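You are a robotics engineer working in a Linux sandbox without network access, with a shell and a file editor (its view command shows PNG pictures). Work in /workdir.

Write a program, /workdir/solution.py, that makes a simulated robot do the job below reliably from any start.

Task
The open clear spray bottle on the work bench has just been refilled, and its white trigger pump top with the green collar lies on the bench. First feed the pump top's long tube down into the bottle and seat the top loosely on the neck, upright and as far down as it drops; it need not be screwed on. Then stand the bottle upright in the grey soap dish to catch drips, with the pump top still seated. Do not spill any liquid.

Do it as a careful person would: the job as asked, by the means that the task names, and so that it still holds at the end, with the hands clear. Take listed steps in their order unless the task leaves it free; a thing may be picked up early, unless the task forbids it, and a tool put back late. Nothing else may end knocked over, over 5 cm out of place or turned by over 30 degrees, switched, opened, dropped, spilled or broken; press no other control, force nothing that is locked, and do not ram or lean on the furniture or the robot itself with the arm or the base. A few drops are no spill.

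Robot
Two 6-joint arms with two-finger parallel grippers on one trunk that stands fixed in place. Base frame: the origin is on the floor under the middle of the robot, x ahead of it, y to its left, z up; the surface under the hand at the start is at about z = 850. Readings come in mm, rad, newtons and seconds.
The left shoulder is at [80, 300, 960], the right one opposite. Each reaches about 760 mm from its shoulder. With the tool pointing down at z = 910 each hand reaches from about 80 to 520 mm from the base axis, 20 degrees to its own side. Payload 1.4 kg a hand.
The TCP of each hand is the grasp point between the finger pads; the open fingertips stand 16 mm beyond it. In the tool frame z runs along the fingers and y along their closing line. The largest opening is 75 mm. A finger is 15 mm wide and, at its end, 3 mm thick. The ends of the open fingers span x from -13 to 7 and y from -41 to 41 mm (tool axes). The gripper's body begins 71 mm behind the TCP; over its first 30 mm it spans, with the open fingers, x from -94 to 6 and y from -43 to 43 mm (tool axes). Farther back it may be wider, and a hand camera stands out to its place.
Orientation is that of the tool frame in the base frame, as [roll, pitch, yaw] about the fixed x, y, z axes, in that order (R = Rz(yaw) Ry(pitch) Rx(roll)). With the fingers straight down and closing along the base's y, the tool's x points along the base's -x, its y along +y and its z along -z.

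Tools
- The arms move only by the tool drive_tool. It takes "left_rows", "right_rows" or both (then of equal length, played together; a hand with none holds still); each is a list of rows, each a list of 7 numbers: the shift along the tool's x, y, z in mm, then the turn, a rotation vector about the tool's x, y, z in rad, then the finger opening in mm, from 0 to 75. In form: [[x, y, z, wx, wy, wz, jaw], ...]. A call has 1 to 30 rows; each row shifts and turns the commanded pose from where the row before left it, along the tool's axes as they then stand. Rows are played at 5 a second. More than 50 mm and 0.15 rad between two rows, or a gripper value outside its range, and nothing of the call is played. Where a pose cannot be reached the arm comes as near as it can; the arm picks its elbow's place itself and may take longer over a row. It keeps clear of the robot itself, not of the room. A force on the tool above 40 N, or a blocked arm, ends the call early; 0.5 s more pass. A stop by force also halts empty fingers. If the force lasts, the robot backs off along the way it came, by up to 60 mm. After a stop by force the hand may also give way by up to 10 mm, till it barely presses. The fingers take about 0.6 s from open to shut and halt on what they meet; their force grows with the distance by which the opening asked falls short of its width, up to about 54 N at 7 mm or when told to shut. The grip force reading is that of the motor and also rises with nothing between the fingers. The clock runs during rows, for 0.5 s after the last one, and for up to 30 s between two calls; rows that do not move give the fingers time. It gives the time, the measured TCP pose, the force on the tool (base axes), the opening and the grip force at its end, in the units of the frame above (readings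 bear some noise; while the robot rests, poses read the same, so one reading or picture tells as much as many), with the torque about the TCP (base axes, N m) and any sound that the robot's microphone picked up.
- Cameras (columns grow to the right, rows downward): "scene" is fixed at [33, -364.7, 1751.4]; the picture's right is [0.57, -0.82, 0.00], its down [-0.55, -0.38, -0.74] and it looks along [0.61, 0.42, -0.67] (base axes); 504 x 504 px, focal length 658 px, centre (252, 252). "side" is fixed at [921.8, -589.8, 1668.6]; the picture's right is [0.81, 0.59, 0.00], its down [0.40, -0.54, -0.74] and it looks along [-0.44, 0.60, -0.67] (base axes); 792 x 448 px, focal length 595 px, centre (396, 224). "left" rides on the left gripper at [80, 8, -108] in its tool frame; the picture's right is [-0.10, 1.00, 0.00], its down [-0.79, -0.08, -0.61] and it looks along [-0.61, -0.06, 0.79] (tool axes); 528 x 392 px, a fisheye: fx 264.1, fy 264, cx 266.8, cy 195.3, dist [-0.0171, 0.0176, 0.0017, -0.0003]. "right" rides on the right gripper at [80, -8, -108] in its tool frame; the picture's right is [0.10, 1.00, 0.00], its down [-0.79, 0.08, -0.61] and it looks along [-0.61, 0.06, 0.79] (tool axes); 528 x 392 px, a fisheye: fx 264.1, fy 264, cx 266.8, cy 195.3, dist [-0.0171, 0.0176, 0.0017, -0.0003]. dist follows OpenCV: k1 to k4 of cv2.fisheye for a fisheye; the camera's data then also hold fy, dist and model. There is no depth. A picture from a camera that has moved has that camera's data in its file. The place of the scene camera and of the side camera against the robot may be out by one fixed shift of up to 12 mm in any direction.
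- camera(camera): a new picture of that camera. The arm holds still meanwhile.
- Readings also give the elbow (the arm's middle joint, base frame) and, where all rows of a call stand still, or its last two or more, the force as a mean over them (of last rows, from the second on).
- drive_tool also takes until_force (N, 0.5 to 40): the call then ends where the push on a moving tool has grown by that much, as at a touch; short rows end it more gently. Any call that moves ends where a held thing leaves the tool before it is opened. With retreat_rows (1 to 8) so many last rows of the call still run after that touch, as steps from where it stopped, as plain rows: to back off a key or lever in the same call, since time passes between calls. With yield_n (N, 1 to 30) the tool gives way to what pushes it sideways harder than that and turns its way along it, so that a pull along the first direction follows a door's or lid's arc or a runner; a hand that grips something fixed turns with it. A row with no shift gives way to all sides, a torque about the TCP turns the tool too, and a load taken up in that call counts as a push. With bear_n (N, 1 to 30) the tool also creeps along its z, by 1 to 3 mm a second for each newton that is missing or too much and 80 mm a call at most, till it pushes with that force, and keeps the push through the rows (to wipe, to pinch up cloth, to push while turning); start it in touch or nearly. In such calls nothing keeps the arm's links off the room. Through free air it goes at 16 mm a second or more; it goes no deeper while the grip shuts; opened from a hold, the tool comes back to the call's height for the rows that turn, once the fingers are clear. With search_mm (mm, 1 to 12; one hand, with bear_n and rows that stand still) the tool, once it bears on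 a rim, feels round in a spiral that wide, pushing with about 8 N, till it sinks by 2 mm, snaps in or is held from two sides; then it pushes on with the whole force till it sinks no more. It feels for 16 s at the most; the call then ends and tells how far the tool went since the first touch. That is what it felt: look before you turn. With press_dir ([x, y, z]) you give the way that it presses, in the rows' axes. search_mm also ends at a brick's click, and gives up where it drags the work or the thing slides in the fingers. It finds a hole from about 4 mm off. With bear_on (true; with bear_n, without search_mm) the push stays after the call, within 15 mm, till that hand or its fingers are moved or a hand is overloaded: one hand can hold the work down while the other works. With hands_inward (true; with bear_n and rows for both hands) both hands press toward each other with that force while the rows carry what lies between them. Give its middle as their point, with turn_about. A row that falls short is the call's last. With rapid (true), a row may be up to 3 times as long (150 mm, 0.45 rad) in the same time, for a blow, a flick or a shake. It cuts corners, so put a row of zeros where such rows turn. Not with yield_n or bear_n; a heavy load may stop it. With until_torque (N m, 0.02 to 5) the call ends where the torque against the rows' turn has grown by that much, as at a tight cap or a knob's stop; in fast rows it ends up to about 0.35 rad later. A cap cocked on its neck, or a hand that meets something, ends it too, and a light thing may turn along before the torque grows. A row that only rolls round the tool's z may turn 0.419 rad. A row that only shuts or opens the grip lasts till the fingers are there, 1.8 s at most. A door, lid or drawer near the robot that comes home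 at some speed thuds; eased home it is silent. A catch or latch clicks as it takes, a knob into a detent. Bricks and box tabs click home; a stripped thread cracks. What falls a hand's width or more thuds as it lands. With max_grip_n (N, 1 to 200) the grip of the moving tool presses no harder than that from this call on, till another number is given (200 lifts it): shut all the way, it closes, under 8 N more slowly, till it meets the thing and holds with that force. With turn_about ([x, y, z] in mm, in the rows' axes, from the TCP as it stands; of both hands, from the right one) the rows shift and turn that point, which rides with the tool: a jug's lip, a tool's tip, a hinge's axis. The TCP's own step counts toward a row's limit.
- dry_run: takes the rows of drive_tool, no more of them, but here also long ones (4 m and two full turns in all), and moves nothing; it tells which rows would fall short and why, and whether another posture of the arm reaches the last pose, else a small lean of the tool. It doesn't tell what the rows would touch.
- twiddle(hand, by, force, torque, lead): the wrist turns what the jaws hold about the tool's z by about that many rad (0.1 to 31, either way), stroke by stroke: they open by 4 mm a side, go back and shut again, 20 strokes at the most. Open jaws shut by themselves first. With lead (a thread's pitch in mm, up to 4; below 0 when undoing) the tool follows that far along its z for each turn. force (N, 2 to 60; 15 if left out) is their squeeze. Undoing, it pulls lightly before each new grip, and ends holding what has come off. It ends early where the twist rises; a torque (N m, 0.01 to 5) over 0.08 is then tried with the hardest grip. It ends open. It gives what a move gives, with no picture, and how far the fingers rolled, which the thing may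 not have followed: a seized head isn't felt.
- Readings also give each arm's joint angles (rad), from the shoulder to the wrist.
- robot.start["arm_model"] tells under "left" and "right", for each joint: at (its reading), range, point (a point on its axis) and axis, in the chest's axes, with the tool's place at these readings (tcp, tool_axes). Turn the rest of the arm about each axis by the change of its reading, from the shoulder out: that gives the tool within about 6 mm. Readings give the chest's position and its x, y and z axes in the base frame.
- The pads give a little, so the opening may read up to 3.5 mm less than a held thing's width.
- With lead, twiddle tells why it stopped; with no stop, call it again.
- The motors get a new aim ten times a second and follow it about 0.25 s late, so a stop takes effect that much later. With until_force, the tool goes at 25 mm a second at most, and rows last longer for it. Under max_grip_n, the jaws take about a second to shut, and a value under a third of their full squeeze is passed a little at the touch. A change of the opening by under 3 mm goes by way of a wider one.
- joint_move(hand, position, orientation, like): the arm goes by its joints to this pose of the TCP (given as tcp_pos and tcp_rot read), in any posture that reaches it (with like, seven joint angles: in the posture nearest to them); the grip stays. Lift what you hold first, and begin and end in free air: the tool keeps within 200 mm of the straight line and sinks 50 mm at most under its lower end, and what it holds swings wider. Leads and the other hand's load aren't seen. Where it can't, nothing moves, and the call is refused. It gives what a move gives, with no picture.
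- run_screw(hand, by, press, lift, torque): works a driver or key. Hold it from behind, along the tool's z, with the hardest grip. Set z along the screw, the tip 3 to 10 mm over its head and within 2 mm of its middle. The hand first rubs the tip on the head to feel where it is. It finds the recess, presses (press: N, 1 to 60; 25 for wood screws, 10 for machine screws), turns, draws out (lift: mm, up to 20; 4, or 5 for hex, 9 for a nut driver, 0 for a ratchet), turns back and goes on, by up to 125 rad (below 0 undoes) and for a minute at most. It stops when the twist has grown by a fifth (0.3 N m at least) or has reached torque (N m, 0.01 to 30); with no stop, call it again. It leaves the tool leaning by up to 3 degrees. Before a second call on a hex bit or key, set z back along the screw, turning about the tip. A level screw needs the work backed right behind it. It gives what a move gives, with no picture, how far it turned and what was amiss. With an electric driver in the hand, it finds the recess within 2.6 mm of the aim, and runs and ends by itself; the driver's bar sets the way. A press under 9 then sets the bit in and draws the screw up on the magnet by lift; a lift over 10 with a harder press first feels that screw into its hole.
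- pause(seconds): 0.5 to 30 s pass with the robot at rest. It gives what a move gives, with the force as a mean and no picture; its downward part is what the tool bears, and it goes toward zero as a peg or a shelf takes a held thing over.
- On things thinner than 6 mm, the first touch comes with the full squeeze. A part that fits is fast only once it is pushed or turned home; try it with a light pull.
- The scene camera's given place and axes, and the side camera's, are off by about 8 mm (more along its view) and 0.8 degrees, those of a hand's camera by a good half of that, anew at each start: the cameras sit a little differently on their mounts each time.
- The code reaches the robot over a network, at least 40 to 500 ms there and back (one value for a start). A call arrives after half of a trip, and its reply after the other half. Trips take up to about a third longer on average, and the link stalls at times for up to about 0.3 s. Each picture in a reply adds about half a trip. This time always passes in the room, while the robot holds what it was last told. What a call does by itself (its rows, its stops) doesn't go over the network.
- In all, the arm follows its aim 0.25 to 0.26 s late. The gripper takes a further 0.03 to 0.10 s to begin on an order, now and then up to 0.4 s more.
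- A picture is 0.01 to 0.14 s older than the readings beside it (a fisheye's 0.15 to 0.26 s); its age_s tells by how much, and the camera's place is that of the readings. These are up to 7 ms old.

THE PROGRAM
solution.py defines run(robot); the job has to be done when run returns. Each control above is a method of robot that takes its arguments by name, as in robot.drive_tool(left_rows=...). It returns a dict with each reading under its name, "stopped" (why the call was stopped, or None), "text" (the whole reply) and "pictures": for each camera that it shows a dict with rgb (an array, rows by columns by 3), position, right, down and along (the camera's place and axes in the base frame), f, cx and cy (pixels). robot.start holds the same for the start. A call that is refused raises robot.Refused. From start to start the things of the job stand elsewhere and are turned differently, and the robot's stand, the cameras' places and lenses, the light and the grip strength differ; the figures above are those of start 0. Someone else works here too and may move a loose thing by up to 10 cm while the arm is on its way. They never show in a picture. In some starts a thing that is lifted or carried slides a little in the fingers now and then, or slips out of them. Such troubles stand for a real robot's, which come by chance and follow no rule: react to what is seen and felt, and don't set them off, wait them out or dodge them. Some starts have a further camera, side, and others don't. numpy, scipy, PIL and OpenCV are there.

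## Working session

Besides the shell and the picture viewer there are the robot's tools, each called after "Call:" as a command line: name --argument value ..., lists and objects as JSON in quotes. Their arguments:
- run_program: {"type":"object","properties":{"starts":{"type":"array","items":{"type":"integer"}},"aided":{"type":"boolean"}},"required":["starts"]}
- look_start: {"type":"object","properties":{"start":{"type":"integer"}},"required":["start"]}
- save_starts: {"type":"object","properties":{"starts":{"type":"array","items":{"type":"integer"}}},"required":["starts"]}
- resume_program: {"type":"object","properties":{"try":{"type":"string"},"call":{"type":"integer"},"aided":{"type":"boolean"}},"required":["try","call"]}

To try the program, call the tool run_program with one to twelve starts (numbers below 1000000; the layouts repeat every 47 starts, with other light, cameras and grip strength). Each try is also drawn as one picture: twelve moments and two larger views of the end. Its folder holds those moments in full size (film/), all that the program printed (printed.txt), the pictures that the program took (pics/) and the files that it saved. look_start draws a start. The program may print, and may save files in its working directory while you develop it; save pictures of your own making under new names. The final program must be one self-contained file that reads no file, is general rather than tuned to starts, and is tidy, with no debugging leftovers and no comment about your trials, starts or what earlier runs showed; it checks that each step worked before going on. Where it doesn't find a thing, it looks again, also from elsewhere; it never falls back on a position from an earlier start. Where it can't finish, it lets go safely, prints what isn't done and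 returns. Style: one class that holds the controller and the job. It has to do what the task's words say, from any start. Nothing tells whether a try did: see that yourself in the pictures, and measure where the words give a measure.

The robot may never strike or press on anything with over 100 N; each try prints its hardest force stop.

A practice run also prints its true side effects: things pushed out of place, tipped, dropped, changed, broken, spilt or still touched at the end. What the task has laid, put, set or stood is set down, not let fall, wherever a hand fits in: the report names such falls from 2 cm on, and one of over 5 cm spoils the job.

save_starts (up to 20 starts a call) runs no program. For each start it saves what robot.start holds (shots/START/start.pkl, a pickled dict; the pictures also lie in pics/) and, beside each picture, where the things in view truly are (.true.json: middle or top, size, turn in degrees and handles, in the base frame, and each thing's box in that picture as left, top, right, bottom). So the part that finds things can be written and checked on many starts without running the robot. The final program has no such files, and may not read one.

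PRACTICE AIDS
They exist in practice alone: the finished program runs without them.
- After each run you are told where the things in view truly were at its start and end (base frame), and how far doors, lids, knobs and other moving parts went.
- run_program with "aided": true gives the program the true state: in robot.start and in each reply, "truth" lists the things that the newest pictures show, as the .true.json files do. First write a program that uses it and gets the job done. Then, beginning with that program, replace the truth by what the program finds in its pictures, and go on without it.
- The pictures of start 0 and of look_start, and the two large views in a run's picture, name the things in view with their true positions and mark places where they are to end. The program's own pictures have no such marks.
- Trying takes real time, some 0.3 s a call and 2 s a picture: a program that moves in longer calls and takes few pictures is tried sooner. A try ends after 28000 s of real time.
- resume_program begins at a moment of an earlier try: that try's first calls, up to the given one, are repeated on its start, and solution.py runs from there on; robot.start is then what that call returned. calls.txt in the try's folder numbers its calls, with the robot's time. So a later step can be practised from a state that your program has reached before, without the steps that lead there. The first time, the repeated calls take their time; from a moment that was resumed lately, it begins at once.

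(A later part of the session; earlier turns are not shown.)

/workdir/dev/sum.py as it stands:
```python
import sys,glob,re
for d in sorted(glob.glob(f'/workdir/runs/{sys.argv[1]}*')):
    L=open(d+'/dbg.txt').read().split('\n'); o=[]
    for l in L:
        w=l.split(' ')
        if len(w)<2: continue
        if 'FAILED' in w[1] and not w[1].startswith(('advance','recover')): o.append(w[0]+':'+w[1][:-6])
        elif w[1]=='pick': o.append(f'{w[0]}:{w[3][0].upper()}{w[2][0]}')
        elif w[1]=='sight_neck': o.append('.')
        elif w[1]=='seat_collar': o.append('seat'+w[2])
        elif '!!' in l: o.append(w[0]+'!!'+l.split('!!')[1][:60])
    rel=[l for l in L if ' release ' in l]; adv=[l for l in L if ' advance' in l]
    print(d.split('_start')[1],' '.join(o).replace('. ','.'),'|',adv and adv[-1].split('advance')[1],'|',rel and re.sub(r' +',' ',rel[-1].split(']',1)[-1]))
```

Call:
run_program --starts '[0,88,17,7,27,45,10,22]' --aided true

```text
start 0: the program ran to its end; ended at 819 s after 539 calls; force stops 0; side effects: none; picture: runs/014_start0/film.png
truly, at the start (base frame, mm): spray head middle [512.0, -205.0, 883.0], turned -91.0 degrees; spray bottle middle [735.0, -159.0, 969.0], turned -121.0 degrees; soap dish middle [735.0, 2.0, 862.0], turned 143.0 degrees; trigger middle [511.0, -298.0, 868.0], turned to -0.0 degrees (shut 0.0, open 19.0); spray nozzle middle [511.0, -332.0, 859.0], turned to 90.0 degrees (shut 0.0, open 90.0); middle bench drawer middle [571.0, -270.0, 712.0], slid to 0.0 (shut 0.0, open 340.0); left bench drawer middle [571.0, 257.0, 712.0], slid to 0.0 (shut 0.0, open 340.0); scouring sponge middle [700.0, 300.0, 865.0]; measuring jug middle [754.0, -520.0, 922.0], turned -120.0 degrees
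truly, at the end (base frame, mm): spray head middle [736.0, 3.0, 1013.0], turned 83.0 degrees; spray bottle middle [736.0, 3.0, 978.0], turned -44.0 degrees; soap dish middle [735.0, 2.0, 862.0], turned 143.0 degrees
truly, parts that move: trigger turns from 0 (shut) to 19 (open) degrees: -0 at the start, -0 to -0 on the way, -0 at the end; spray nozzle turns from 0 (shut) to 90 (open) degrees: 90 at the start, 90 to 90 on the way, 90 at the end; middle bench drawer slides from 0 (shut) to 340 (open) mm: 0 at the start, 0 to 0 on the way, 0 at the end; left bench drawer slides from 0 (shut) to 340 (open) mm: 0 at the start, 0 to 0 on the way, 0 at the end; utility room light switch turns from -7 (shut) to 7 (open) degrees: 7 at the start, 7 to 7 on the way, 7 at the end; bathroom light switch turns from -7 (shut) to 7 (open) degrees: 7 at the start, 7 to 7 on the way, 7 at the end; shower gel bottle flip lid turns from 0 (shut) to 150 (open) degrees: -0 at the start, -0 to -0 on the way, -0 at the end; junior shampoo bottle flip lid turns from 0 (shut) to 150 (open) degrees: -0 at the start, -0 to -0 on the way, -0 at the end
advance: the top is not seen where it was

start 88: the program ran to its end; ended at 309 s after 245 calls; force stops 0; side effects: none; picture: runs/014_start88/film.png
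truly, at the start (base frame, mm): spray head middle [449.0, -194.0, 883.0], turned -91.0 degrees; spray bottle middle [531.0, -138.0, 969.0], turned -69.0 degrees; soap dish middle [587.0, 108.0, 862.0], turned -78.0 degrees; trigger middle [448.0, -287.0, 868.0], turned to -0.0 degrees (shut 0.0, open 19.0); spray nozzle middle [448.0, -321.0, 859.0], turned to 90.0 degrees (shut 0.0, open 90.0); left bench drawer middle [471.0, 307.0, 712.0], slid to 0.0 (shut 0.0, open 340.0); scouring sponge middle [600.0, 350.0, 865.0]; middle bench drawer middle [471.0, -220.0, 712.0], slid to 0.0 (shut 0.0, open 340.0); bar of soap middle [760.0, 310.0, 865.0], turned -75.0 degrees; nail brush middle [760.0, 450.0, 867.0], turned -70.0 degrees; measuring jug middle [690.0, -510.0, 922.0], turned -120.0 degrees
truly, at the end (base frame, mm): spray head middle [589.0, 108.0, 1013.0], turned -43.0 degrees; spray bottle middle [589.0, 109.0, 978.0], turned -73.0 degrees; soap dish middle [587.0, 108.0, 862.0], turned -78.0 degrees; scouring sponge middle [600.0, 350.0, 865.0]; trigger middle [613.0, 86.0, 1102.0], turned to -0.0 degrees (shut 0.0, open 19.0); spray nozzle middle [624.0, 76.0, 1134.0], turned to 89.9 degrees (shut 0.0, open 90.0); left bench drawer middle [471.0, 307.0, 712.0], slid to 0.0 (shut 0.0, open 340.0); measuring jug middle [690.0, -510.0, 922.0], turned -120.0 degrees
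truly, parts that move: trigger turns from 0 (shut) to 19 (open) degrees: -0 at the start, -0 to -0 on the way, -0 at the end; spray nozzle turns from 0 (shut) to 90 (open) degrees: 90 at the start, 89.9 to 90 on the way, 89.9 at the end; left bench drawer slides from 0 (shut) to 340 (open) mm: 0 at the start, 0 to 0 on the way, 0 at the end; middle bench drawer slides from 0 (shut) to 340 (open) mm: 0 at the start, 0 to 0 on the way, 0 at the end; utility room light switch turns from -7 (shut) to 7 (open) degrees: 7 at the start, 7 to 7 on the way, 7 at the end; shower gel bottle flip lid turns from 0 (shut) to 150 (open) degrees: -0 at the start, -0 to -0 on the way, -0 at the end; soap dispenser pump slides from 0 (shut) to 13 (open) mm: -0 at the start, -0 to -0 on the way, -0 at the end
advance: the tube does not go down

start 17: the program ran to its end; ended at 453 s after 253 calls; force stops 0; side effects: none; picture: runs/014_start17/film.png
truly, at the start (base frame, mm): spray head middle [510.0, -155.0, 883.0], turned -91.0 degrees; spray bottle middle [723.0, -72.0, 969.0], turned 42.0 degrees; soap dish middle [713.0, 130.0, 862.0], turned 155.0 degrees; spray nozzle middle [509.0, -282.0, 859.0], turned to 90.0 degrees (shut 0.0, open 90.0); trigger middle [509.0, -248.0, 868.0], turned to -0.0 degrees (shut 0.0, open 19.0); left bench drawer middle [571.0, 307.0, 712.0], slid to 0.0 (shut 0.0, open 340.0); middle bench drawer middle [571.0, -220.0, 712.0], slid to 0.0 (shut 0.0, open 340.0); scouring sponge middle [700.0, 350.0, 865.0]; measuring jug middle [751.0, -470.0, 922.0], turned -120.0 degrees
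truly, at the end (base frame, mm): spray head middle [721.0, 132.0, 1013.0], turned -27.0 degrees; spray bottle middle [720.0, 133.0, 978.0], turned -24.0 degrees; soap dish middle [713.0, 130.0, 862.0], turned 154.0 degrees; utility room light switch middle [113.0, 583.0, 1203.0], turned to 7.0 degrees (shut -7.0, open 7.0)
truly, parts that move: spray nozzle turns from 0 (shut) to 90 (open) degrees: 90 at the start, 90 to 90 on the way, 90 at the end; trigger turns from 0 (shut) to 19 (open) degrees: -0 at the start, -0 to -0 on the way, -0 at the end; left bench drawer slides from 0 (shut) to 340 (open) mm: 0 at the start, 0 to 0 on the way, 0 at the end; middle bench drawer slides from 0 (shut) to 340 (open) mm: 0 at the start, 0 to 0 on the way, 0 at the end; utility room light switch turns from -7 (shut) to 7 (open) degrees: 7 at the start, 7 to 7 on the way, 7 at the end; bathroom light switch turns from -7 (shut) to 7 (open) degrees: 7 at the start, 7 to 7 on the way, 7 at the end; soap dispenser pump slides from 0 (shut) to 13 (open) mm: -0 at the start, -0 to -0 on the way, -0 at the end
advance: the bottle has slipped from the fingers

start 7: the program ran to its end; ended at 300 s after 223 calls; force stops 0; side effects: none; picture: runs/014_start7/film.png
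truly, at the start (base frame, mm): spray head middle [549.0, -163.0, 883.0], turned -91.0 degrees; spray bottle middle [699.0, -133.0, 969.0], turned 120.0 degrees; soap dish middle [661.0, 36.0, 862.0], turned 8.0 degrees; spray nozzle middle [548.0, -290.0, 859.0], turned to 90.0 degrees (shut 0.0, open 90.0); trigger middle [548.0, -256.0, 868.0], turned to -0.0 degrees (shut 0.0, open 19.0); left bench drawer middle [571.0, 357.0, 712.0], slid to 0.0 (shut 0.0, open 340.0); middle bench drawer middle [571.0, -170.0, 712.0], slid to 0.0 (shut 0.0, open 340.0); scouring sponge middle [700.0, 400.0, 865.0]; measuring jug middle [790.0, -478.0, 922.0], turned -120.0 degrees
truly, at the end (base frame, mm): spray head middle [664.0, 36.0, 1013.0], turned 72.0 degrees; spray bottle middle [664.0, 36.0, 978.0], turned -170.0 degrees; soap dish middle [661.0, 36.0, 862.0], turned 8.0 degrees; utility room light switch middle [113.0, 633.0, 1203.0], turned to 7.0 degrees (shut -7.0, open 7.0); bathroom light switch middle [86.0, 633.0, 1203.0], turned to 7.0 degrees (shut -7.0, open 7.0); spray nozzle middle [679.0, 81.0, 1134.0], turned to 90.0 degrees (shut 0.0, open 90.0)
truly, parts that move: spray nozzle turns from 0 (shut) to 90 (open) degrees: 90 at the start, 90 to 90 on the way, 90 at the end; trigger turns from 0 (shut) to 19 (open) degrees: -0 at the start, -0 to -0 on the way, -0 at the end; left bench drawer slides from 0 (shut) to 340 (open) mm: 0 at the start, 0 to 0 on the way, 0 at the end; middle bench drawer slides from 0 (shut) to 340 (open) mm: 0 at the start, 0 to 0 on the way, 0 at the end; utility room light switch turns from -7 (shut) to 7 (open) degrees: 7 at the start, 7 to 7 on the way, 7 at the end; bathroom light switch turns from -7 (shut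) to 7 (open) degrees: 7 at the start, 7 to 7 on the way, 7 at the end; shower gel bottle flip lid turns from 0 (shut) to 150 (open) degrees: -0 at the start, -0 to -0 on the way, -0 at the end

start 27: the program ran to its end; ended at 705 s after 551 calls; force stops 0; side effects: spray bench/cap on the floor; picture: runs/014_start27/film.png
truly, at the start (base frame, mm): spray head middle [511.0, -15.0, 877.0], turned -26.0 degrees; spray bottle middle [532.0, -254.0, 969.0], turned 29.0 degrees; soap dish middle [595.0, 87.0, 862.0], turned 103.0 degrees; left bench drawer middle [571.0, 257.0, 712.0], slid to 0.0 (shut 0.0, open 340.0); spray nozzle middle [500.0, -143.0, 859.0], turned to 90.0 degrees (shut 0.0, open 90.0); trigger middle [501.0, -108.0, 864.0], turned to -0.0 degrees (shut 0.0, open 19.0); scouring sponge middle [700.0, 300.0, 865.0]; middle bench drawer middle [571.0, -270.0, 712.0], slid to 0.0 (shut 0.0, open 340.0)
truly, at the end (base frame, mm): spray head middle [309.0, -123.0, 115.0], turned 82.0 degrees; spray bottle middle [474.0, 27.0, 969.0], turned 109.0 degrees; soap dish middle [595.0, 87.0, 862.0], turned 103.0 degrees; utility room light switch middle [113.0, 533.0, 1203.0], turned to 7.0 degrees (shut -7.0, open 7.0); bathroom light switch middle [86.0, 533.0, 1203.0], turned to 7.0 degrees (shut -7.0, open 7.0)
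truly, parts that move: left bench drawer slides from 0 (shut) to 340 (open) mm: 0 at the start, 0 to 0 on the way, 0 at the end; spray nozzle turns from 0 (shut) to 90 (open) degrees: 90 at the start, 90 to 90 on the way, 90 at the end; trigger turns from 0 (shut) to 19 (open) degrees: -0 at the start, -0 to -0 on the way, -0 at the end; middle bench drawer slides from 0 (shut) to 340 (open) mm: 0 at the start, 0 to 0 on the way, 0 at the end; utility room light switch turns from -7 (shut) to 7 (open) degrees: 7 at the start, 7 to 7 on the way, 7 at the end; bathroom light switch turns from -7 (shut) to 7 (open) degrees: 7 at the start, 7 to 7 on the way, 7 at the end
advance: the bottle, the dish and the top are not all to be seen
advance: the bottle, the dish and the top are not all to be seen
advance: the bottle, the dish and the top are not all to be seen
advance: the bottle, the dish and the top are not all to be seen
advance: the bottle, the dish and the top are not all to be seen
advance: the bottle, the dish and the top are not all to be seen
advance: the bottle, the dish and the top are not all to be seen
advance: the bottle, the dish and the top are not all to be seen
advance: the bottle, the dish and the top are not all to be seen
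advance: the bottle, the dish and the top are not all to be seen
Not done: the bottle is not seen standing in the dish with its top seated.

start 45: the program ran to its end; ended at 297 s after 193 calls; force stops 0; side effects: none; picture: runs/014_start45/film.png
truly, at the start (base frame, mm): spray head middle [499.0, -247.0, 883.0], turned -91.0 degrees; spray bottle middle [583.0, -66.0, 969.0], turned -143.0 degrees; soap dish middle [750.0, -160.0, 862.0], turned -50.0 degrees; trigger middle [498.0, -340.0, 868.0], turned to -0.0 degrees (shut 0.0, open 19.0); left bench drawer middle [521.0, 307.0, 712.0], slid to 0.0 (shut 0.0, open 340.0); scouring sponge middle [650.0, 350.0, 865.0]; middle bench drawer middle [521.0, -220.0, 712.0], slid to 0.0 (shut 0.0, open 340.0); bar of soap middle [810.0, 310.0, 865.0], turned -75.0 degrees; nail brush middle [810.0, 450.0, 867.0], turned -70.0 degrees
truly, at the end (base frame, mm): spray head middle [742.0, -154.0, 1013.0], turned -59.0 degrees; spray bottle middle [742.0, -154.0, 978.0], turned 128.0 degrees; soap dish middle [750.0, -160.0, 862.0], turned -50.0 degrees; utility room light switch middle [63.0, 583.0, 1203.0], turned to 7.0 degrees (shut -7.0, open 7.0); bathroom light switch middle [36.0, 583.0, 1203.0], turned to 7.0 degrees (shut -7.0, open 7.0); scouring sponge middle [650.0, 350.0, 865.0]
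truly, parts that move: trigger turns from 0 (shut) to 19 (open) degrees: -0 at the start, -0 to -0 on the way, -0 at the end; left bench drawer slides from 0 (shut) to 340 (open) mm: 0 at the start, 0 to 0 on the way, 0 at the end; middle bench drawer slides from 0 (shut) to 340 (open) mm: 0 at the start, 0 to 0 on the way, 0 at the end; utility room light switch turns from -7 (shut) to 7 (open) degrees: 7 at the start, 7 to 7 on the way, 7 at the end; bathroom light switch turns from -7 (shut) to 7 (open) degrees: 7 at the start, 7 to 7 on the way, 7 at the end; spray nozzle turns from 0 (shut) to 90 (open) degrees: 90 at the start, 90 to 90 on the way, 90 at the end
advance: the dish is not seen where it was

start 10: the program ran to its end; ended at 292 s after 246 calls; force stops 0; side effects: none; picture: runs/014_start10/film.png
truly, at the start (base frame, mm): spray head middle [449.0, -97.0, 883.0], turned -91.0 degrees; spray bottle middle [549.0, -92.0, 969.0], turned -37.0 degrees; soap dish middle [634.0, 133.0, 862.0], turned 123.0 degrees; trigger middle [448.0, -190.0, 868.0], turned to -0.0 degrees (shut 0.0, open 19.0); middle bench drawer middle [471.0, -220.0, 712.0], slid to 0.0 (shut 0.0, open 340.0); scouring sponge middle [600.0, 350.0, 865.0]; measuring jug middle [690.0, -412.0, 922.0], turned -120.0 degrees; bar of soap middle [760.0, 310.0, 865.0], turned -75.0 degrees; nail brush middle [760.0, 450.0, 867.0], turned -70.0 degrees; oil vial middle [820.0, -150.0, 879.0], turned -90.0 degrees; vial cap middle [820.0, -150.0, 904.0], turned -90.0 degrees
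truly, at the end (base frame, mm): spray head middle [642.0, 136.0, 1013.0], turned -5.0 degrees; spray bottle middle [641.0, 136.0, 978.0], turned -61.0 degrees; soap dish middle [634.0, 133.0, 862.0], turned 123.0 degrees; scouring sponge middle [600.0, 350.0, 865.0]; utility room light switch middle [13.0, 583.0, 1203.0], turned to 7.0 degrees (shut -7.0, open 7.0); bathroom light switch middle [-14.0, 583.0, 1203.0], turned to 7.0 degrees (shut -7.0, open 7.0); trigger middle [675.0, 133.0, 1102.0], turned to -0.0 degrees (shut 0.0, open 19.0); measuring jug middle [690.0, -412.0, 922.0], turned -120.0 degrees; spray nozzle middle [689.0, 132.0, 1134.0], turned to 90.0 degrees (shut 0.0, open 90.0); left bench drawer middle [471.0, 307.0, 712.0], slid to 0.0 (shut 0.0, open 340.0)
truly, parts that move: trigger turns from 0 (shut) to 19 (open) degrees: -0 at the start, -0 to -0 on the way, -0 at the end; middle bench drawer slides from 0 (shut) to 340 (open) mm: 0 at the start, 0 to 0 on the way, 0 at the end; utility room light switch turns from -7 (shut) to 7 (open) degrees: 7 at the start, 7 to 7 on the way, 7 at the end; bathroom light switch turns from -7 (shut) to 7 (open) degrees: 7 at the start, 7 to 7 on the way, 7 at the end; spray nozzle turns from 0 (shut) to 90 (open) degrees: 90 at the start, 90 to 90 on the way, 90 at the end; left bench drawer slides from 0 (shut) to 340 (open) mm: 0 at the start, 0 to 0 on the way, 0 at the end; soap dispenser pump slides from 0 (shut) to 13 (open) mm: -0 at the start, -0 to -0 on the way, -0 at the end
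advance: the dish is not seen where it was

start 22: the program ran to its end; ended at 323 s after 191 calls; force stops 0; side effects: none; picture: runs/014_start22/film.png
truly, at the start (base frame, mm): spray head middle [551.0, -155.0, 883.0], turned -91.0 degrees; spray bottle middle [630.0, -109.0, 969.0], turned -64.0 degrees; soap dish middle [694.0, 128.0, 862.0], turned 106.0 degrees; spray nozzle middle [550.0, -282.0, 859.0], turned to 90.0 degrees (shut 0.0, open 90.0); trigger middle [550.0, -248.0, 868.0], turned to -0.0 degrees (shut 0.0, open 19.0); left bench drawer middle [721.0, 307.0, 712.0], slid to 0.0 (shut 0.0, open 340.0); middle bench drawer middle [721.0, -220.0, 712.0], slid to 0.0 (shut 0.0, open 340.0); measuring jug middle [793.0, -470.0, 922.0], turned -120.0 degrees; utility room light switch middle [263.0, 583.0, 1203.0], turned to 7.0 degrees (shut -7.0, open 7.0)
truly, at the end (base frame, mm): spray head middle [694.0, 128.0, 1013.0], turned -26.0 degrees; spray bottle middle [694.0, 128.0, 978.0], turned -83.0 degrees; soap dish middle [694.0, 128.0, 862.0], turned 106.0 degrees; utility room light switch middle [263.0, 583.0, 1203.0], turned to 7.0 degrees (shut -7.0, open 7.0); bathroom light switch middle [236.0, 583.0, 1203.0], turned to 7.0 degrees (shut -7.0, open 7.0)
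truly, parts that move: spray nozzle turns from 0 (shut) to 90 (open) degrees: 90 at the start, 90 to 90 on the way, 90 at the end; trigger turns from 0 (shut) to 19 (open) degrees: -0 at the start, -0 to -0 on the way, -0 at the end; left bench drawer slides from 0 (shut) to 340 (open) mm: 0 at the start, 0 to 0 on the way, 0 at the end; middle bench drawer slides from 0 (shut) to 340 (open) mm: 0 at the start, 0 to 0 on the way, 0 at the end; utility room light switch turns from -7 (shut) to 7 (open) degrees: 7 at the start, 7 to 7 on the way, 7 at the end; bathroom light switch turns from -7 (shut) to 7 (open) degrees: 7 at the start, 7 to 7 on the way, 7 at the end
```

```bash
cd /workdir/dev; python3 sum.py 014
```

```text
0 59:Rt ..........seat188.7 214:Rt ...............seat194.9 362:confirm! 362:pick! 392:Rt ...seat219.8 445:Rb 495:Rb |  True t=810.4 |  tilt 0 top-b [ -0.3 -0. 234. ] tilt 0 in dish [-0.2 -1.4 9. ] 173
10 57:Rt ...seat222.7 136:Lb 142:confirm! 142:carry_bottle! 205:Lb |  True t=285.4 |  tilt 0 top-b [ 0.9 -0.1 234. ] tilt 0 in dish [-1.3 -7.5 9. ] 176
17 53:Rb 61:check_hold! 61:carry_bottle! 90:Rb 137:Rt .seat223.9 213:Lb |  True t=443.1 |  tilt 0 top-b [ 0.7 -0.7 234. ] tilt 0 in dish [-5. -5.8 9. ] -178
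22 60:Rt ....seat218.9 150:Lb |  True t=313.4 |  tilt 0 top-b [ 0.2 -0. 234.1] tilt 0 in dish [0. 0. 9.] 171
27 60:Rb 123:Rt 167:Lb 205:Rt 220!! None ['heard: thud, thud'] | !FAILED FAILED t=699.2 |  tilt 0 top-b [ -72.5 -169.4 58.3] tilt 103
45 53:Rt ....seat220.4 142:Rb 149:confirm! 149:carry_bottle! |  True t=287.9 |  tilt 0 in dish [-9.7 -2.3 9. ] 178
7 55:Rt ........seat218.6 180:Rb |  True t=292.4 |  tilt 0 top-b [ -0.2 0. 234. ] tilt 0 in dish [ 3. -0.4 9. ] -178
88 59:Rt 125:Lt ...seat218.3 205:Rb |  True t=302.2 |  tilt 0 in dish [-0.6 2.2 9. ] 5
```

```bash
cd /workdir/dev; wc -l parts/*; cat parts/10_head.py parts/45_job.py parts/49_run.py
```

```text
   49 parts/10_head.py
   76 parts/12_shapes.py
  161 parts/20_arm.py
  165 parts/24_move.py
  134 parts/28_cal.py
  289 parts/30_see.py
  138 parts/40_plan.py
  315 parts/45_job.py
    4 parts/49_run.py
 1331 total
"""Seat a trigger pump top on its spray bottle, then stand the bottle in the soap dish.

Poses are 4 x 4 matrices in the base frame, in mm. A "read" pose is what the motors
report; all other poses are true ones, corrected by a calibration from the hand cameras.
A "hold" is the pose of a thing in the tool frame.
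"""
from collections import namedtuple
from functools import cache

import cv2
import numpy as np
from numpy.linalg import inv, norm
from scipy import ndimage
from scipy.spatial import KDTree
from scipy.spatial.distance import cdist
from scipy.spatial.transform import Rotation

BENCH = 850.0
UP = np.array([0.0, 0.0, 1.0])
SIDE = {"left": 1.0, "right": -1.0}
OTHER = {"left": "right", "right": "left"}

# The arm: links from the shoulder out, the wrist in the tool frame, and for each joint the
# range that is used, its stiffness (N m per rad) and how far friction makes it trail (rad).
LINKS = np.array([264.0, 252.3, 74.0])
WRIST = np.array([-44.0, 0.0, -166.4])
JOINT_LOW = np.array([-1.4, -0.65, 0.2, -1.29, -1.53, -2.06])
JOINT_HIGH = np.array([1.4, 2.05, 2.6, 1.77, 1.53, 2.06])
STIFFNESS = np.array([80.0, 80.0, 80.0, 10.0, 10.0, 10.0])
FRICTION = np.radians([0.2, 0.5, 0.4, 0.4, 0.35, 0.3])
FINGERTIPS = np.array([[6.2, -39.2, 16.0], [6.2, 39.2, 16.0]])
OPEN = 75.0
GRIP_FORCE = 18.0
STANDOFF = 70.0
HOVER = 30.0
CARRY_HEIGHTS = np.array([15.0, 42.0, 70.0, 110.0, 160.0])
Plan = namedtuple("Plan", "thing hand grip goal cost")

# Places of the right camera, mirrored for the left: position, heading, pitch and roll.
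CALIBRATION_LOOKS = [
    ((220, -440, 1100), 20, 42, 0), ((200, -430, 1250), 5, 40, -40),
    ((170, -300, 1270), 20, 34, 0), ((250, -250, 1300), 15, 25, 50),
    ((260, -170, 1200), 25, 45, 40), ((230, -130, 1080), -15, 35, 0),
    ((220, -220, 1130), 10, 35, -50)]
SURVEY_LOOKS = [
    ((240, -135, 1170), 0, 58, 0), ((210, -260, 1050), 12, 42, 0), ((210, -410, 1160), 22, 54, 0)]
FURTHER_LOOKS = [
    ((230, -320, 1200), -22, 56, 0), ((200, -150, 1120), 0, 76, 0),
    ((320, -180, 1290), 10, 54, 0), ((200, -400, 1120), 10, 74, 0)]

    # ----------------------------------------------------------- looking round

    def tour(self, looks):
        """Both hands go through these looks and take a picture at each."""
        views = []
        for look in looks:
            goals = {hand: self.joints_for(hand, self.mirrored_look(hand, look)) for hand in SIDE}
            self.drive({hand: self.commands(hand, self.arc(hand, self.read_joints(hand), goal, 47))
                        for hand, goal in goals.items()})
            views += self.look_with_both()
        return views

    def look_with_both(self):
        return [self.look(hand) for hand in SIDE]

    def park(self, hand):
        self.jaw[hand] = OPEN
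        self.travel(hand, self.mirrored_look(hand, SURVEY_LOOKS[-1]))

    def watch(self, hand, target, elevation, distance, heading=None, coming=()):
        """Aim a camera at a pose from about there, clear of the other hand's coming poses."""
        if heading is None:
            heading = self.bearing(hand, target) - 15 * SIDE[hand]
        turn, rise, farther, nod = self.combinations(
            range(-80, 81, 10), range(-24, 17, 8), (1, 1.15, 1.35, 1.6, 2), (0, 8, -8))
        sight = self.aimed(target[:3, 3], heading + turn, elevation + rise)
        eyes = self.backed(sight, distance * farther)[:, :3, 3]
        poses = self.eye_pose(hand, eyes, heading + turn, elevation + rise + nod + 20)
        other_arm = self.arm_balls(OTHER[hand], np.array([self.pose(OTHER[hand]), *coming]))
        costs = self.effort(hand, poses, np.vstack([self.obstacles(), *other_arm]) + [0, 0, 0, 20], OPEN)
        costs += abs(turn) / 3 + abs(rise) + 50 * farther + abs(nod)
        beam = np.insert(np.linspace(self.backed(sight, 90)[:, :3, 3], eyes, 10), 3, 20, axis=-1)
        costs += 40 * (self.gaps(beam, np.vstack([self.obstacles(), other_arm[-1]])).min(0) < 0)
        if costs.min() < np.inf:
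            self.travel(hand, poses[costs.argmin()])
        else:
            self.park(hand)

    def prepare(self):
        """Raise the hands, calibrate them and find the bench's edge."""
        self.drive({hand: self.line(pose, self.shifted(pose, (-40, 0, 100)), 40, 0.1)
                    for hand, pose in self.command.items()}, rest=0)
        views = self.tour(CALIBRATION_LOOKS + SURVEY_LOOKS)
        if self.calibrate(views) < 100:
            views = self.tour(FURTHER_LOOKS) + views
            self.calibrate(views)
        self.find_bench_edge(views)

    def locate_top(self, views):
        """Find the top on the bench, or else on the bottle."""
        found = self.search("top", views, (self.bench_edge, -650, BENCH + 15), (900, 550, BENCH + 80))
        if not any(match > CLEAR_MATCH for _, match in found):
            seat = self.where["bottle"] @ self.frame(SEATED * UP)
            for hand in SIDE:
                self.watch(hand, seat, 8, 290)
            close = self.look_with_both()
            heading, height = self.combinations(range(0, 360, 45), (0, 16))
            for guess in self.raised(seat @ self.turned("z", heading), height):
                pose, match = self.fit("cap", close, guess, (4, 4, 6, 4, 4, 20))
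                found.append((pose, match + 0.1))
        return self.note("top", found)

    def survey(self):
        """Find the bottle, the dish, the top and the clutter, if need be from further places."""
        views = []
        for looks in (SURVEY_LOOKS, FURTHER_LOOKS):
            for hand in SIDE:
                self.park(hand)
            views += self.tour(looks)
            if self.locate("bottle", views) and self.locate("dish", views) and self.locate_top(views):
                return self.map_clutter(views)
        raise RuntimeError("the bottle, the dish and the top are not all to be seen")

    def relocate(self, hand, thing):
        """Find a thing anew with one camera, while the other hand is busy."""
        views, middle = [], self.raised(self.where[thing], 90 * (thing == "bottle"))
        for turn, elevation in ((-25, 30), (0, 42), (25, 30)):
            self.watch(hand, middle, elevation, 420, self.bearing(hand, middle) + turn)
            views.append(self.look(hand))
        if not self.locate(thing, views):
            raise RuntimeError(f"the {thing} is not to be seen")

    # ----------------------------------------------------------------- the job

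    def opening_for(self, thing, hold):
        """Held from its side, the top leaves room for a finger only close to the collar."""
        return 43.0 if thing == "top" and abs(hold[1, 0]) > 0.7 else OPENING[thing]

    def pick(self, plan):
        """Close in on a thing, checking that it stays where it is, and grip it."""
        thing, hand, grip = plan[:3]
        standoff = self.backed(self.where[thing] @ grip, STANDOFF)
        middle = self.raised(self.where[thing], 110 * (thing == "bottle"))
        self.watch(OTHER[hand], middle, 30, 380, coming=[standoff, self.where[thing] @ grip])
        self.jaw[hand] = self.opening_for(thing, inv(grip))
        self.travel(hand, standoff)
        self.way_out = {hand: [standoff]}
        for distance in (35, 0, 0):
            self.confirm(thing, self.look_with_both())
            self.settle(hand, self.backed(self.where[thing] @ grip, distance), 1.5, step=12)
        if self.apart(self.pose(hand), self.where[thing] @ grip)[0] > 6:
            raise RuntimeError(f"the fingers do not get round the {thing}")
        self.set_jaw(hand, 0)
        self.way_out, self.holder, self.held = {}, hand, thing
        self.holds = {part: inv(self.pose(hand)) @ self.where[part] for part in self.cargo(thing)}
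        self.taken_from = self.where[thing]
        if self.grip_has_changed():
            self.release()
            raise RuntimeError(f"the fingers did not close on the {thing}")

    def release(self):
        """Open the holding hand and draw it back."""
        hand, opening = self.holder, self.opening_for(self.held, self.holds[self.held])
        self.bear(hand, 0)
        self.way_out, self.holder, self.held, self.holds = {}, None, None, {}
        self.set_jaw(hand, opening)
        self.slide(hand, self.backed(self.pose(hand), STANDOFF), step=14)

    def lift(self, height):
        """Take the held thing's weight and raise it until its origin is so high over the bench."""
        hand, missing = self.holder, BENCH + height - self.where[self.held][2, 3]
        self.bear(hand, sum(WEIGHT[thing] for thing in self.holds))
        if missing > 0:
            self.settle(hand, self.raised(self.pose(hand), missing), 4, step=12)

    def holding(self, pose):
        """The tool pose that gives the held thing this pose."""
        return pose @ inv(self.holds[self.held])

    def lower(self, goal):
        """Set the held thing down; returns whether it came down all the way."""
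        hand = self.holder
        self.settle(hand, self.holding(self.raised(goal, 16)), step=10)
        self.way_out = {hand: [self.raised(self.pose(hand), 10)]}
        self.slide(hand, self.holding(self.raised(goal, -5)), step=5)
        return self.where[self.held][2, 3] < goal[2, 3] + 8

    def seat_collar(self, heading):
        """Hook the tilted collar over the rim, slide it on and right it.

        The slide runs along the bottle's long axis, where the bottle tips least.
        """
        hand = self.holder
        low_side = heading + (self.heading_of(self.where["bottle"][:3, 0]) - heading + 90) % 180 - 90

        def tool_at(aside, height, tilt):
            edge = (self.turned("z", low_side) @ self.frame((aside, 0, height))
                    @ self.turned("y", tilt) @ self.turned("z", heading - low_side))
            rim = self.placed(self.where["bottle"], RIM * UP)
            return self.holding(self.shifted(edge, rim) @ self.frame(-COLLAR_EDGE * UP))

        for _ in range(6):
            for _ in range(3):
                self.settle(hand, tool_at(4, 9, 6), 1.5, step=6)
                if norm(self.sight_neck()) < 1.2:
                    break
            self.slide(hand, tool_at(4, -3, 6), step=3)
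            self.slide(hand, tool_at(-4, -6, 6), step=1.5)
            self.slide(hand, tool_at(-1, -12, 2), tool_at(0, -22, 0), step=3)
            if self.top_is_seated():
                return
            self.lift(RIM - COLLAR_EDGE + 10)
            low_side += 180

    def feed_tube(self, style):
        """Lead the tube down through the neck while the other hand watches, and seat the top."""
        hand, watcher = self.holder, OTHER[self.holder]
        mouth = self.raised(self.where["bottle"], RIM)

        def tool_at(depth):
            return self.holding(self.feeding(*style, depth))

        def advance_to(depth):
            depths = np.append(np.arange(max(self.tube_depth(), -HOVER) + 12, depth - 3, 12), depth)
            self.way_out = {hand: tool_at(np.linspace(depths[0] - 12, -HOVER, 15))}
            self.slide(hand, *tool_at(depths))
            if self.apart(self.pose(hand), tool_at(depth))[0] > 12:
                raise RuntimeError("the tube does not go down")
            self.settle(hand, tool_at(depth))

        if self.tube_depth() < 150:
            self.park(watcher)
            self.travel(hand, tool_at(-HOVER))
            self.watch(watcher, mouth, 14, 340, coming=tool_at([80, FULL_DEPTH, -HOVER]))
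            for depth in (-15, -8, 25, 90, 180):
                views = self.look_with_both()
                self.confirm("bottle", [view for view in views if view["hand"] == watcher], depth == -15)
                self.check_hold(views)
                if depth < 0:
                    self.settle(hand, tool_at(depth), 1.2)
                else:
                    advance_to(depth)
        heading = self.heading_of(self.pose(hand)[:3, 2]) - 80 * SIDE[watcher]
        self.watch(watcher, mouth, -12, 220, heading, tool_at([FULL_DEPTH]))
        self.check_hold(self.look_with_both())
        self.seat_collar(style[0])

    def place_top(self):
        """Put the held top on the bottle, or lay it down handier if this grip does not allow that."""
        self.lift(110)
        self.check_hold(self.look_with_both())
        plan = self.plan_feeding()
        if plan:
            self.feed_tube(plan.goal)
            self.release()
        else:
            self.put_aside()

    def low_way(self, goal):
        """Poses that bring the held bottle over a goal, just high enough to pass what is there."""
        start = self.where["bottle"]
        way = np.array([start] + self.line(start, goal, 16, 0.06))
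        way = self.raised(way[:, None], BENCH + CARRY_HEIGHTS - way[:, None, 2, 3])
        room, _ = self.clearance(self.holder, self.holding(self.raised(way, -15)), self.obstacles())
        if not (room > 0).any(1).all():
            raise RuntimeError("the bottle has no clear way")
        return way[np.arange(len(way)), ndimage.maximum_filter1d((room > 0).argmax(1), 5)]

    def carry_bottle(self, goal, landmarks=()):
        """Bring the held bottle over a goal, checking its hold and these things at each stage."""
        hand, way = self.holder, self.low_way(goal)
        self.watch(OTHER[hand], self.raised(goal, 60), 32, 360, coming=self.holding(way))
        for stage in np.split(way, 1 + np.flatnonzero(abs(np.diff(way[:, 2, 3])) > 1)) + [way[-1:]]:
            self.lift(stage[0, 2, 3] - BENCH)
            views = self.look_with_both()
            self.check_hold(views)
            for thing in landmarks:
                self.confirm(thing, views)
            self.slide(hand, *self.holding(stage))

    def place_bottle(self):
        """Stand the held bottle in the dish, or on a handier spot if it is not ready for that."""
        plan = self.top_is_seated() and self.plan_into_dish()
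        if not plan:
            return self.put_aside()
        in_dish = inv(self.where["dish"]) @ plan.goal
        self.carry_bottle(plan.goal, ["dish"])
        goal = self.where["dish"] @ in_dish
        self.settle(self.holder, self.holding(self.raised(goal, 28)), 3)
        if not self.lower(goal):
            raise RuntimeError("the bottle does not come down in the dish")
        return self.release()

    def put_aside(self):
        """Set the held thing down on a free spot of the bench, or else where it came from."""
        plan = self.plan_shifting(self.held)
        goal = plan.goal if plan else self.taken_from
        if self.held == "bottle":
            self.carry_bottle(goal)
        else:
            self.park(OTHER[self.holder])
            self.lift(RIM - TUBE_TIP + HOVER if self.tube_depth() > 0 else 110)
            self.travel(self.holder, self.holding(self.raised(goal, 50)))
        self.lower(goal)
        self.release()

    def bottle_is_in_dish(self):
        bottle = inv(self.where["dish"]) @ self.where["bottle"]
        return (norm(bottle[:2, 3]) < 18 and bottle[2, 3] < DISH_FLOOR + 8
                and self.tilt_of(bottle) < 4)

    def advance(self):
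        """Move one thing. Returns True if a survey shows that nothing is left to do."""
        if self.held:
            self.relocate(OTHER[self.holder], "bottle" if self.held == "top" else "dish")
        else:
            self.survey()
            if self.top_is_seated() and self.bottle_is_in_dish():
                return True
            plan = self.plan_next()
            if not plan:
                raise RuntimeError("neither hand can take what is needed next")
            self.pick(plan)
        if self.held == "top":
            self.place_top()
        else:
            self.place_bottle()
        return False

    def recover(self, give_up_hold):
        """After a failed step, back out; free the hand if it has lost its hold or is to give it up."""
        if self.held == "bottle" and self.grip_has_changed():
            self.release()
        if self.held == "top" and (self.gap(self.holder) < 15 or self.tube_depth() > 195):
            self.release()
        way_out, self.way_out = self.way_out, {}
        for hand, poses in way_out.items():
            self.slide(hand, *poses)
        if self.held and give_up_hold:
            self.put_aside()

    def attempt(self, step, *arguments):
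        """A step's result, or None after telling why it failed."""
        try:
            return step(*arguments)
        except (RuntimeError, self.robot.Refused) as trouble:
            print(f"{step.__name__}: {trouble}")
            return None

    def run(self):
        self.prepare()
        done, failures = False, 0
        for rounds_left in reversed(range(14)):
            done = self.attempt(self.advance)
            if done:
                break
            failures = failures + 1 if done is None else 0
            if failures:
                self.attempt(self.recover, failures >= 2 or not rounds_left)
        for hand in SIDE:
            if hand != self.holder:
                self.attempt(self.park, hand)
        if not done:
            print("Not done: the bottle is not seen standing in the dish with its top seated.")


def run(robot):
    SprayBottleJob(robot).run()
```

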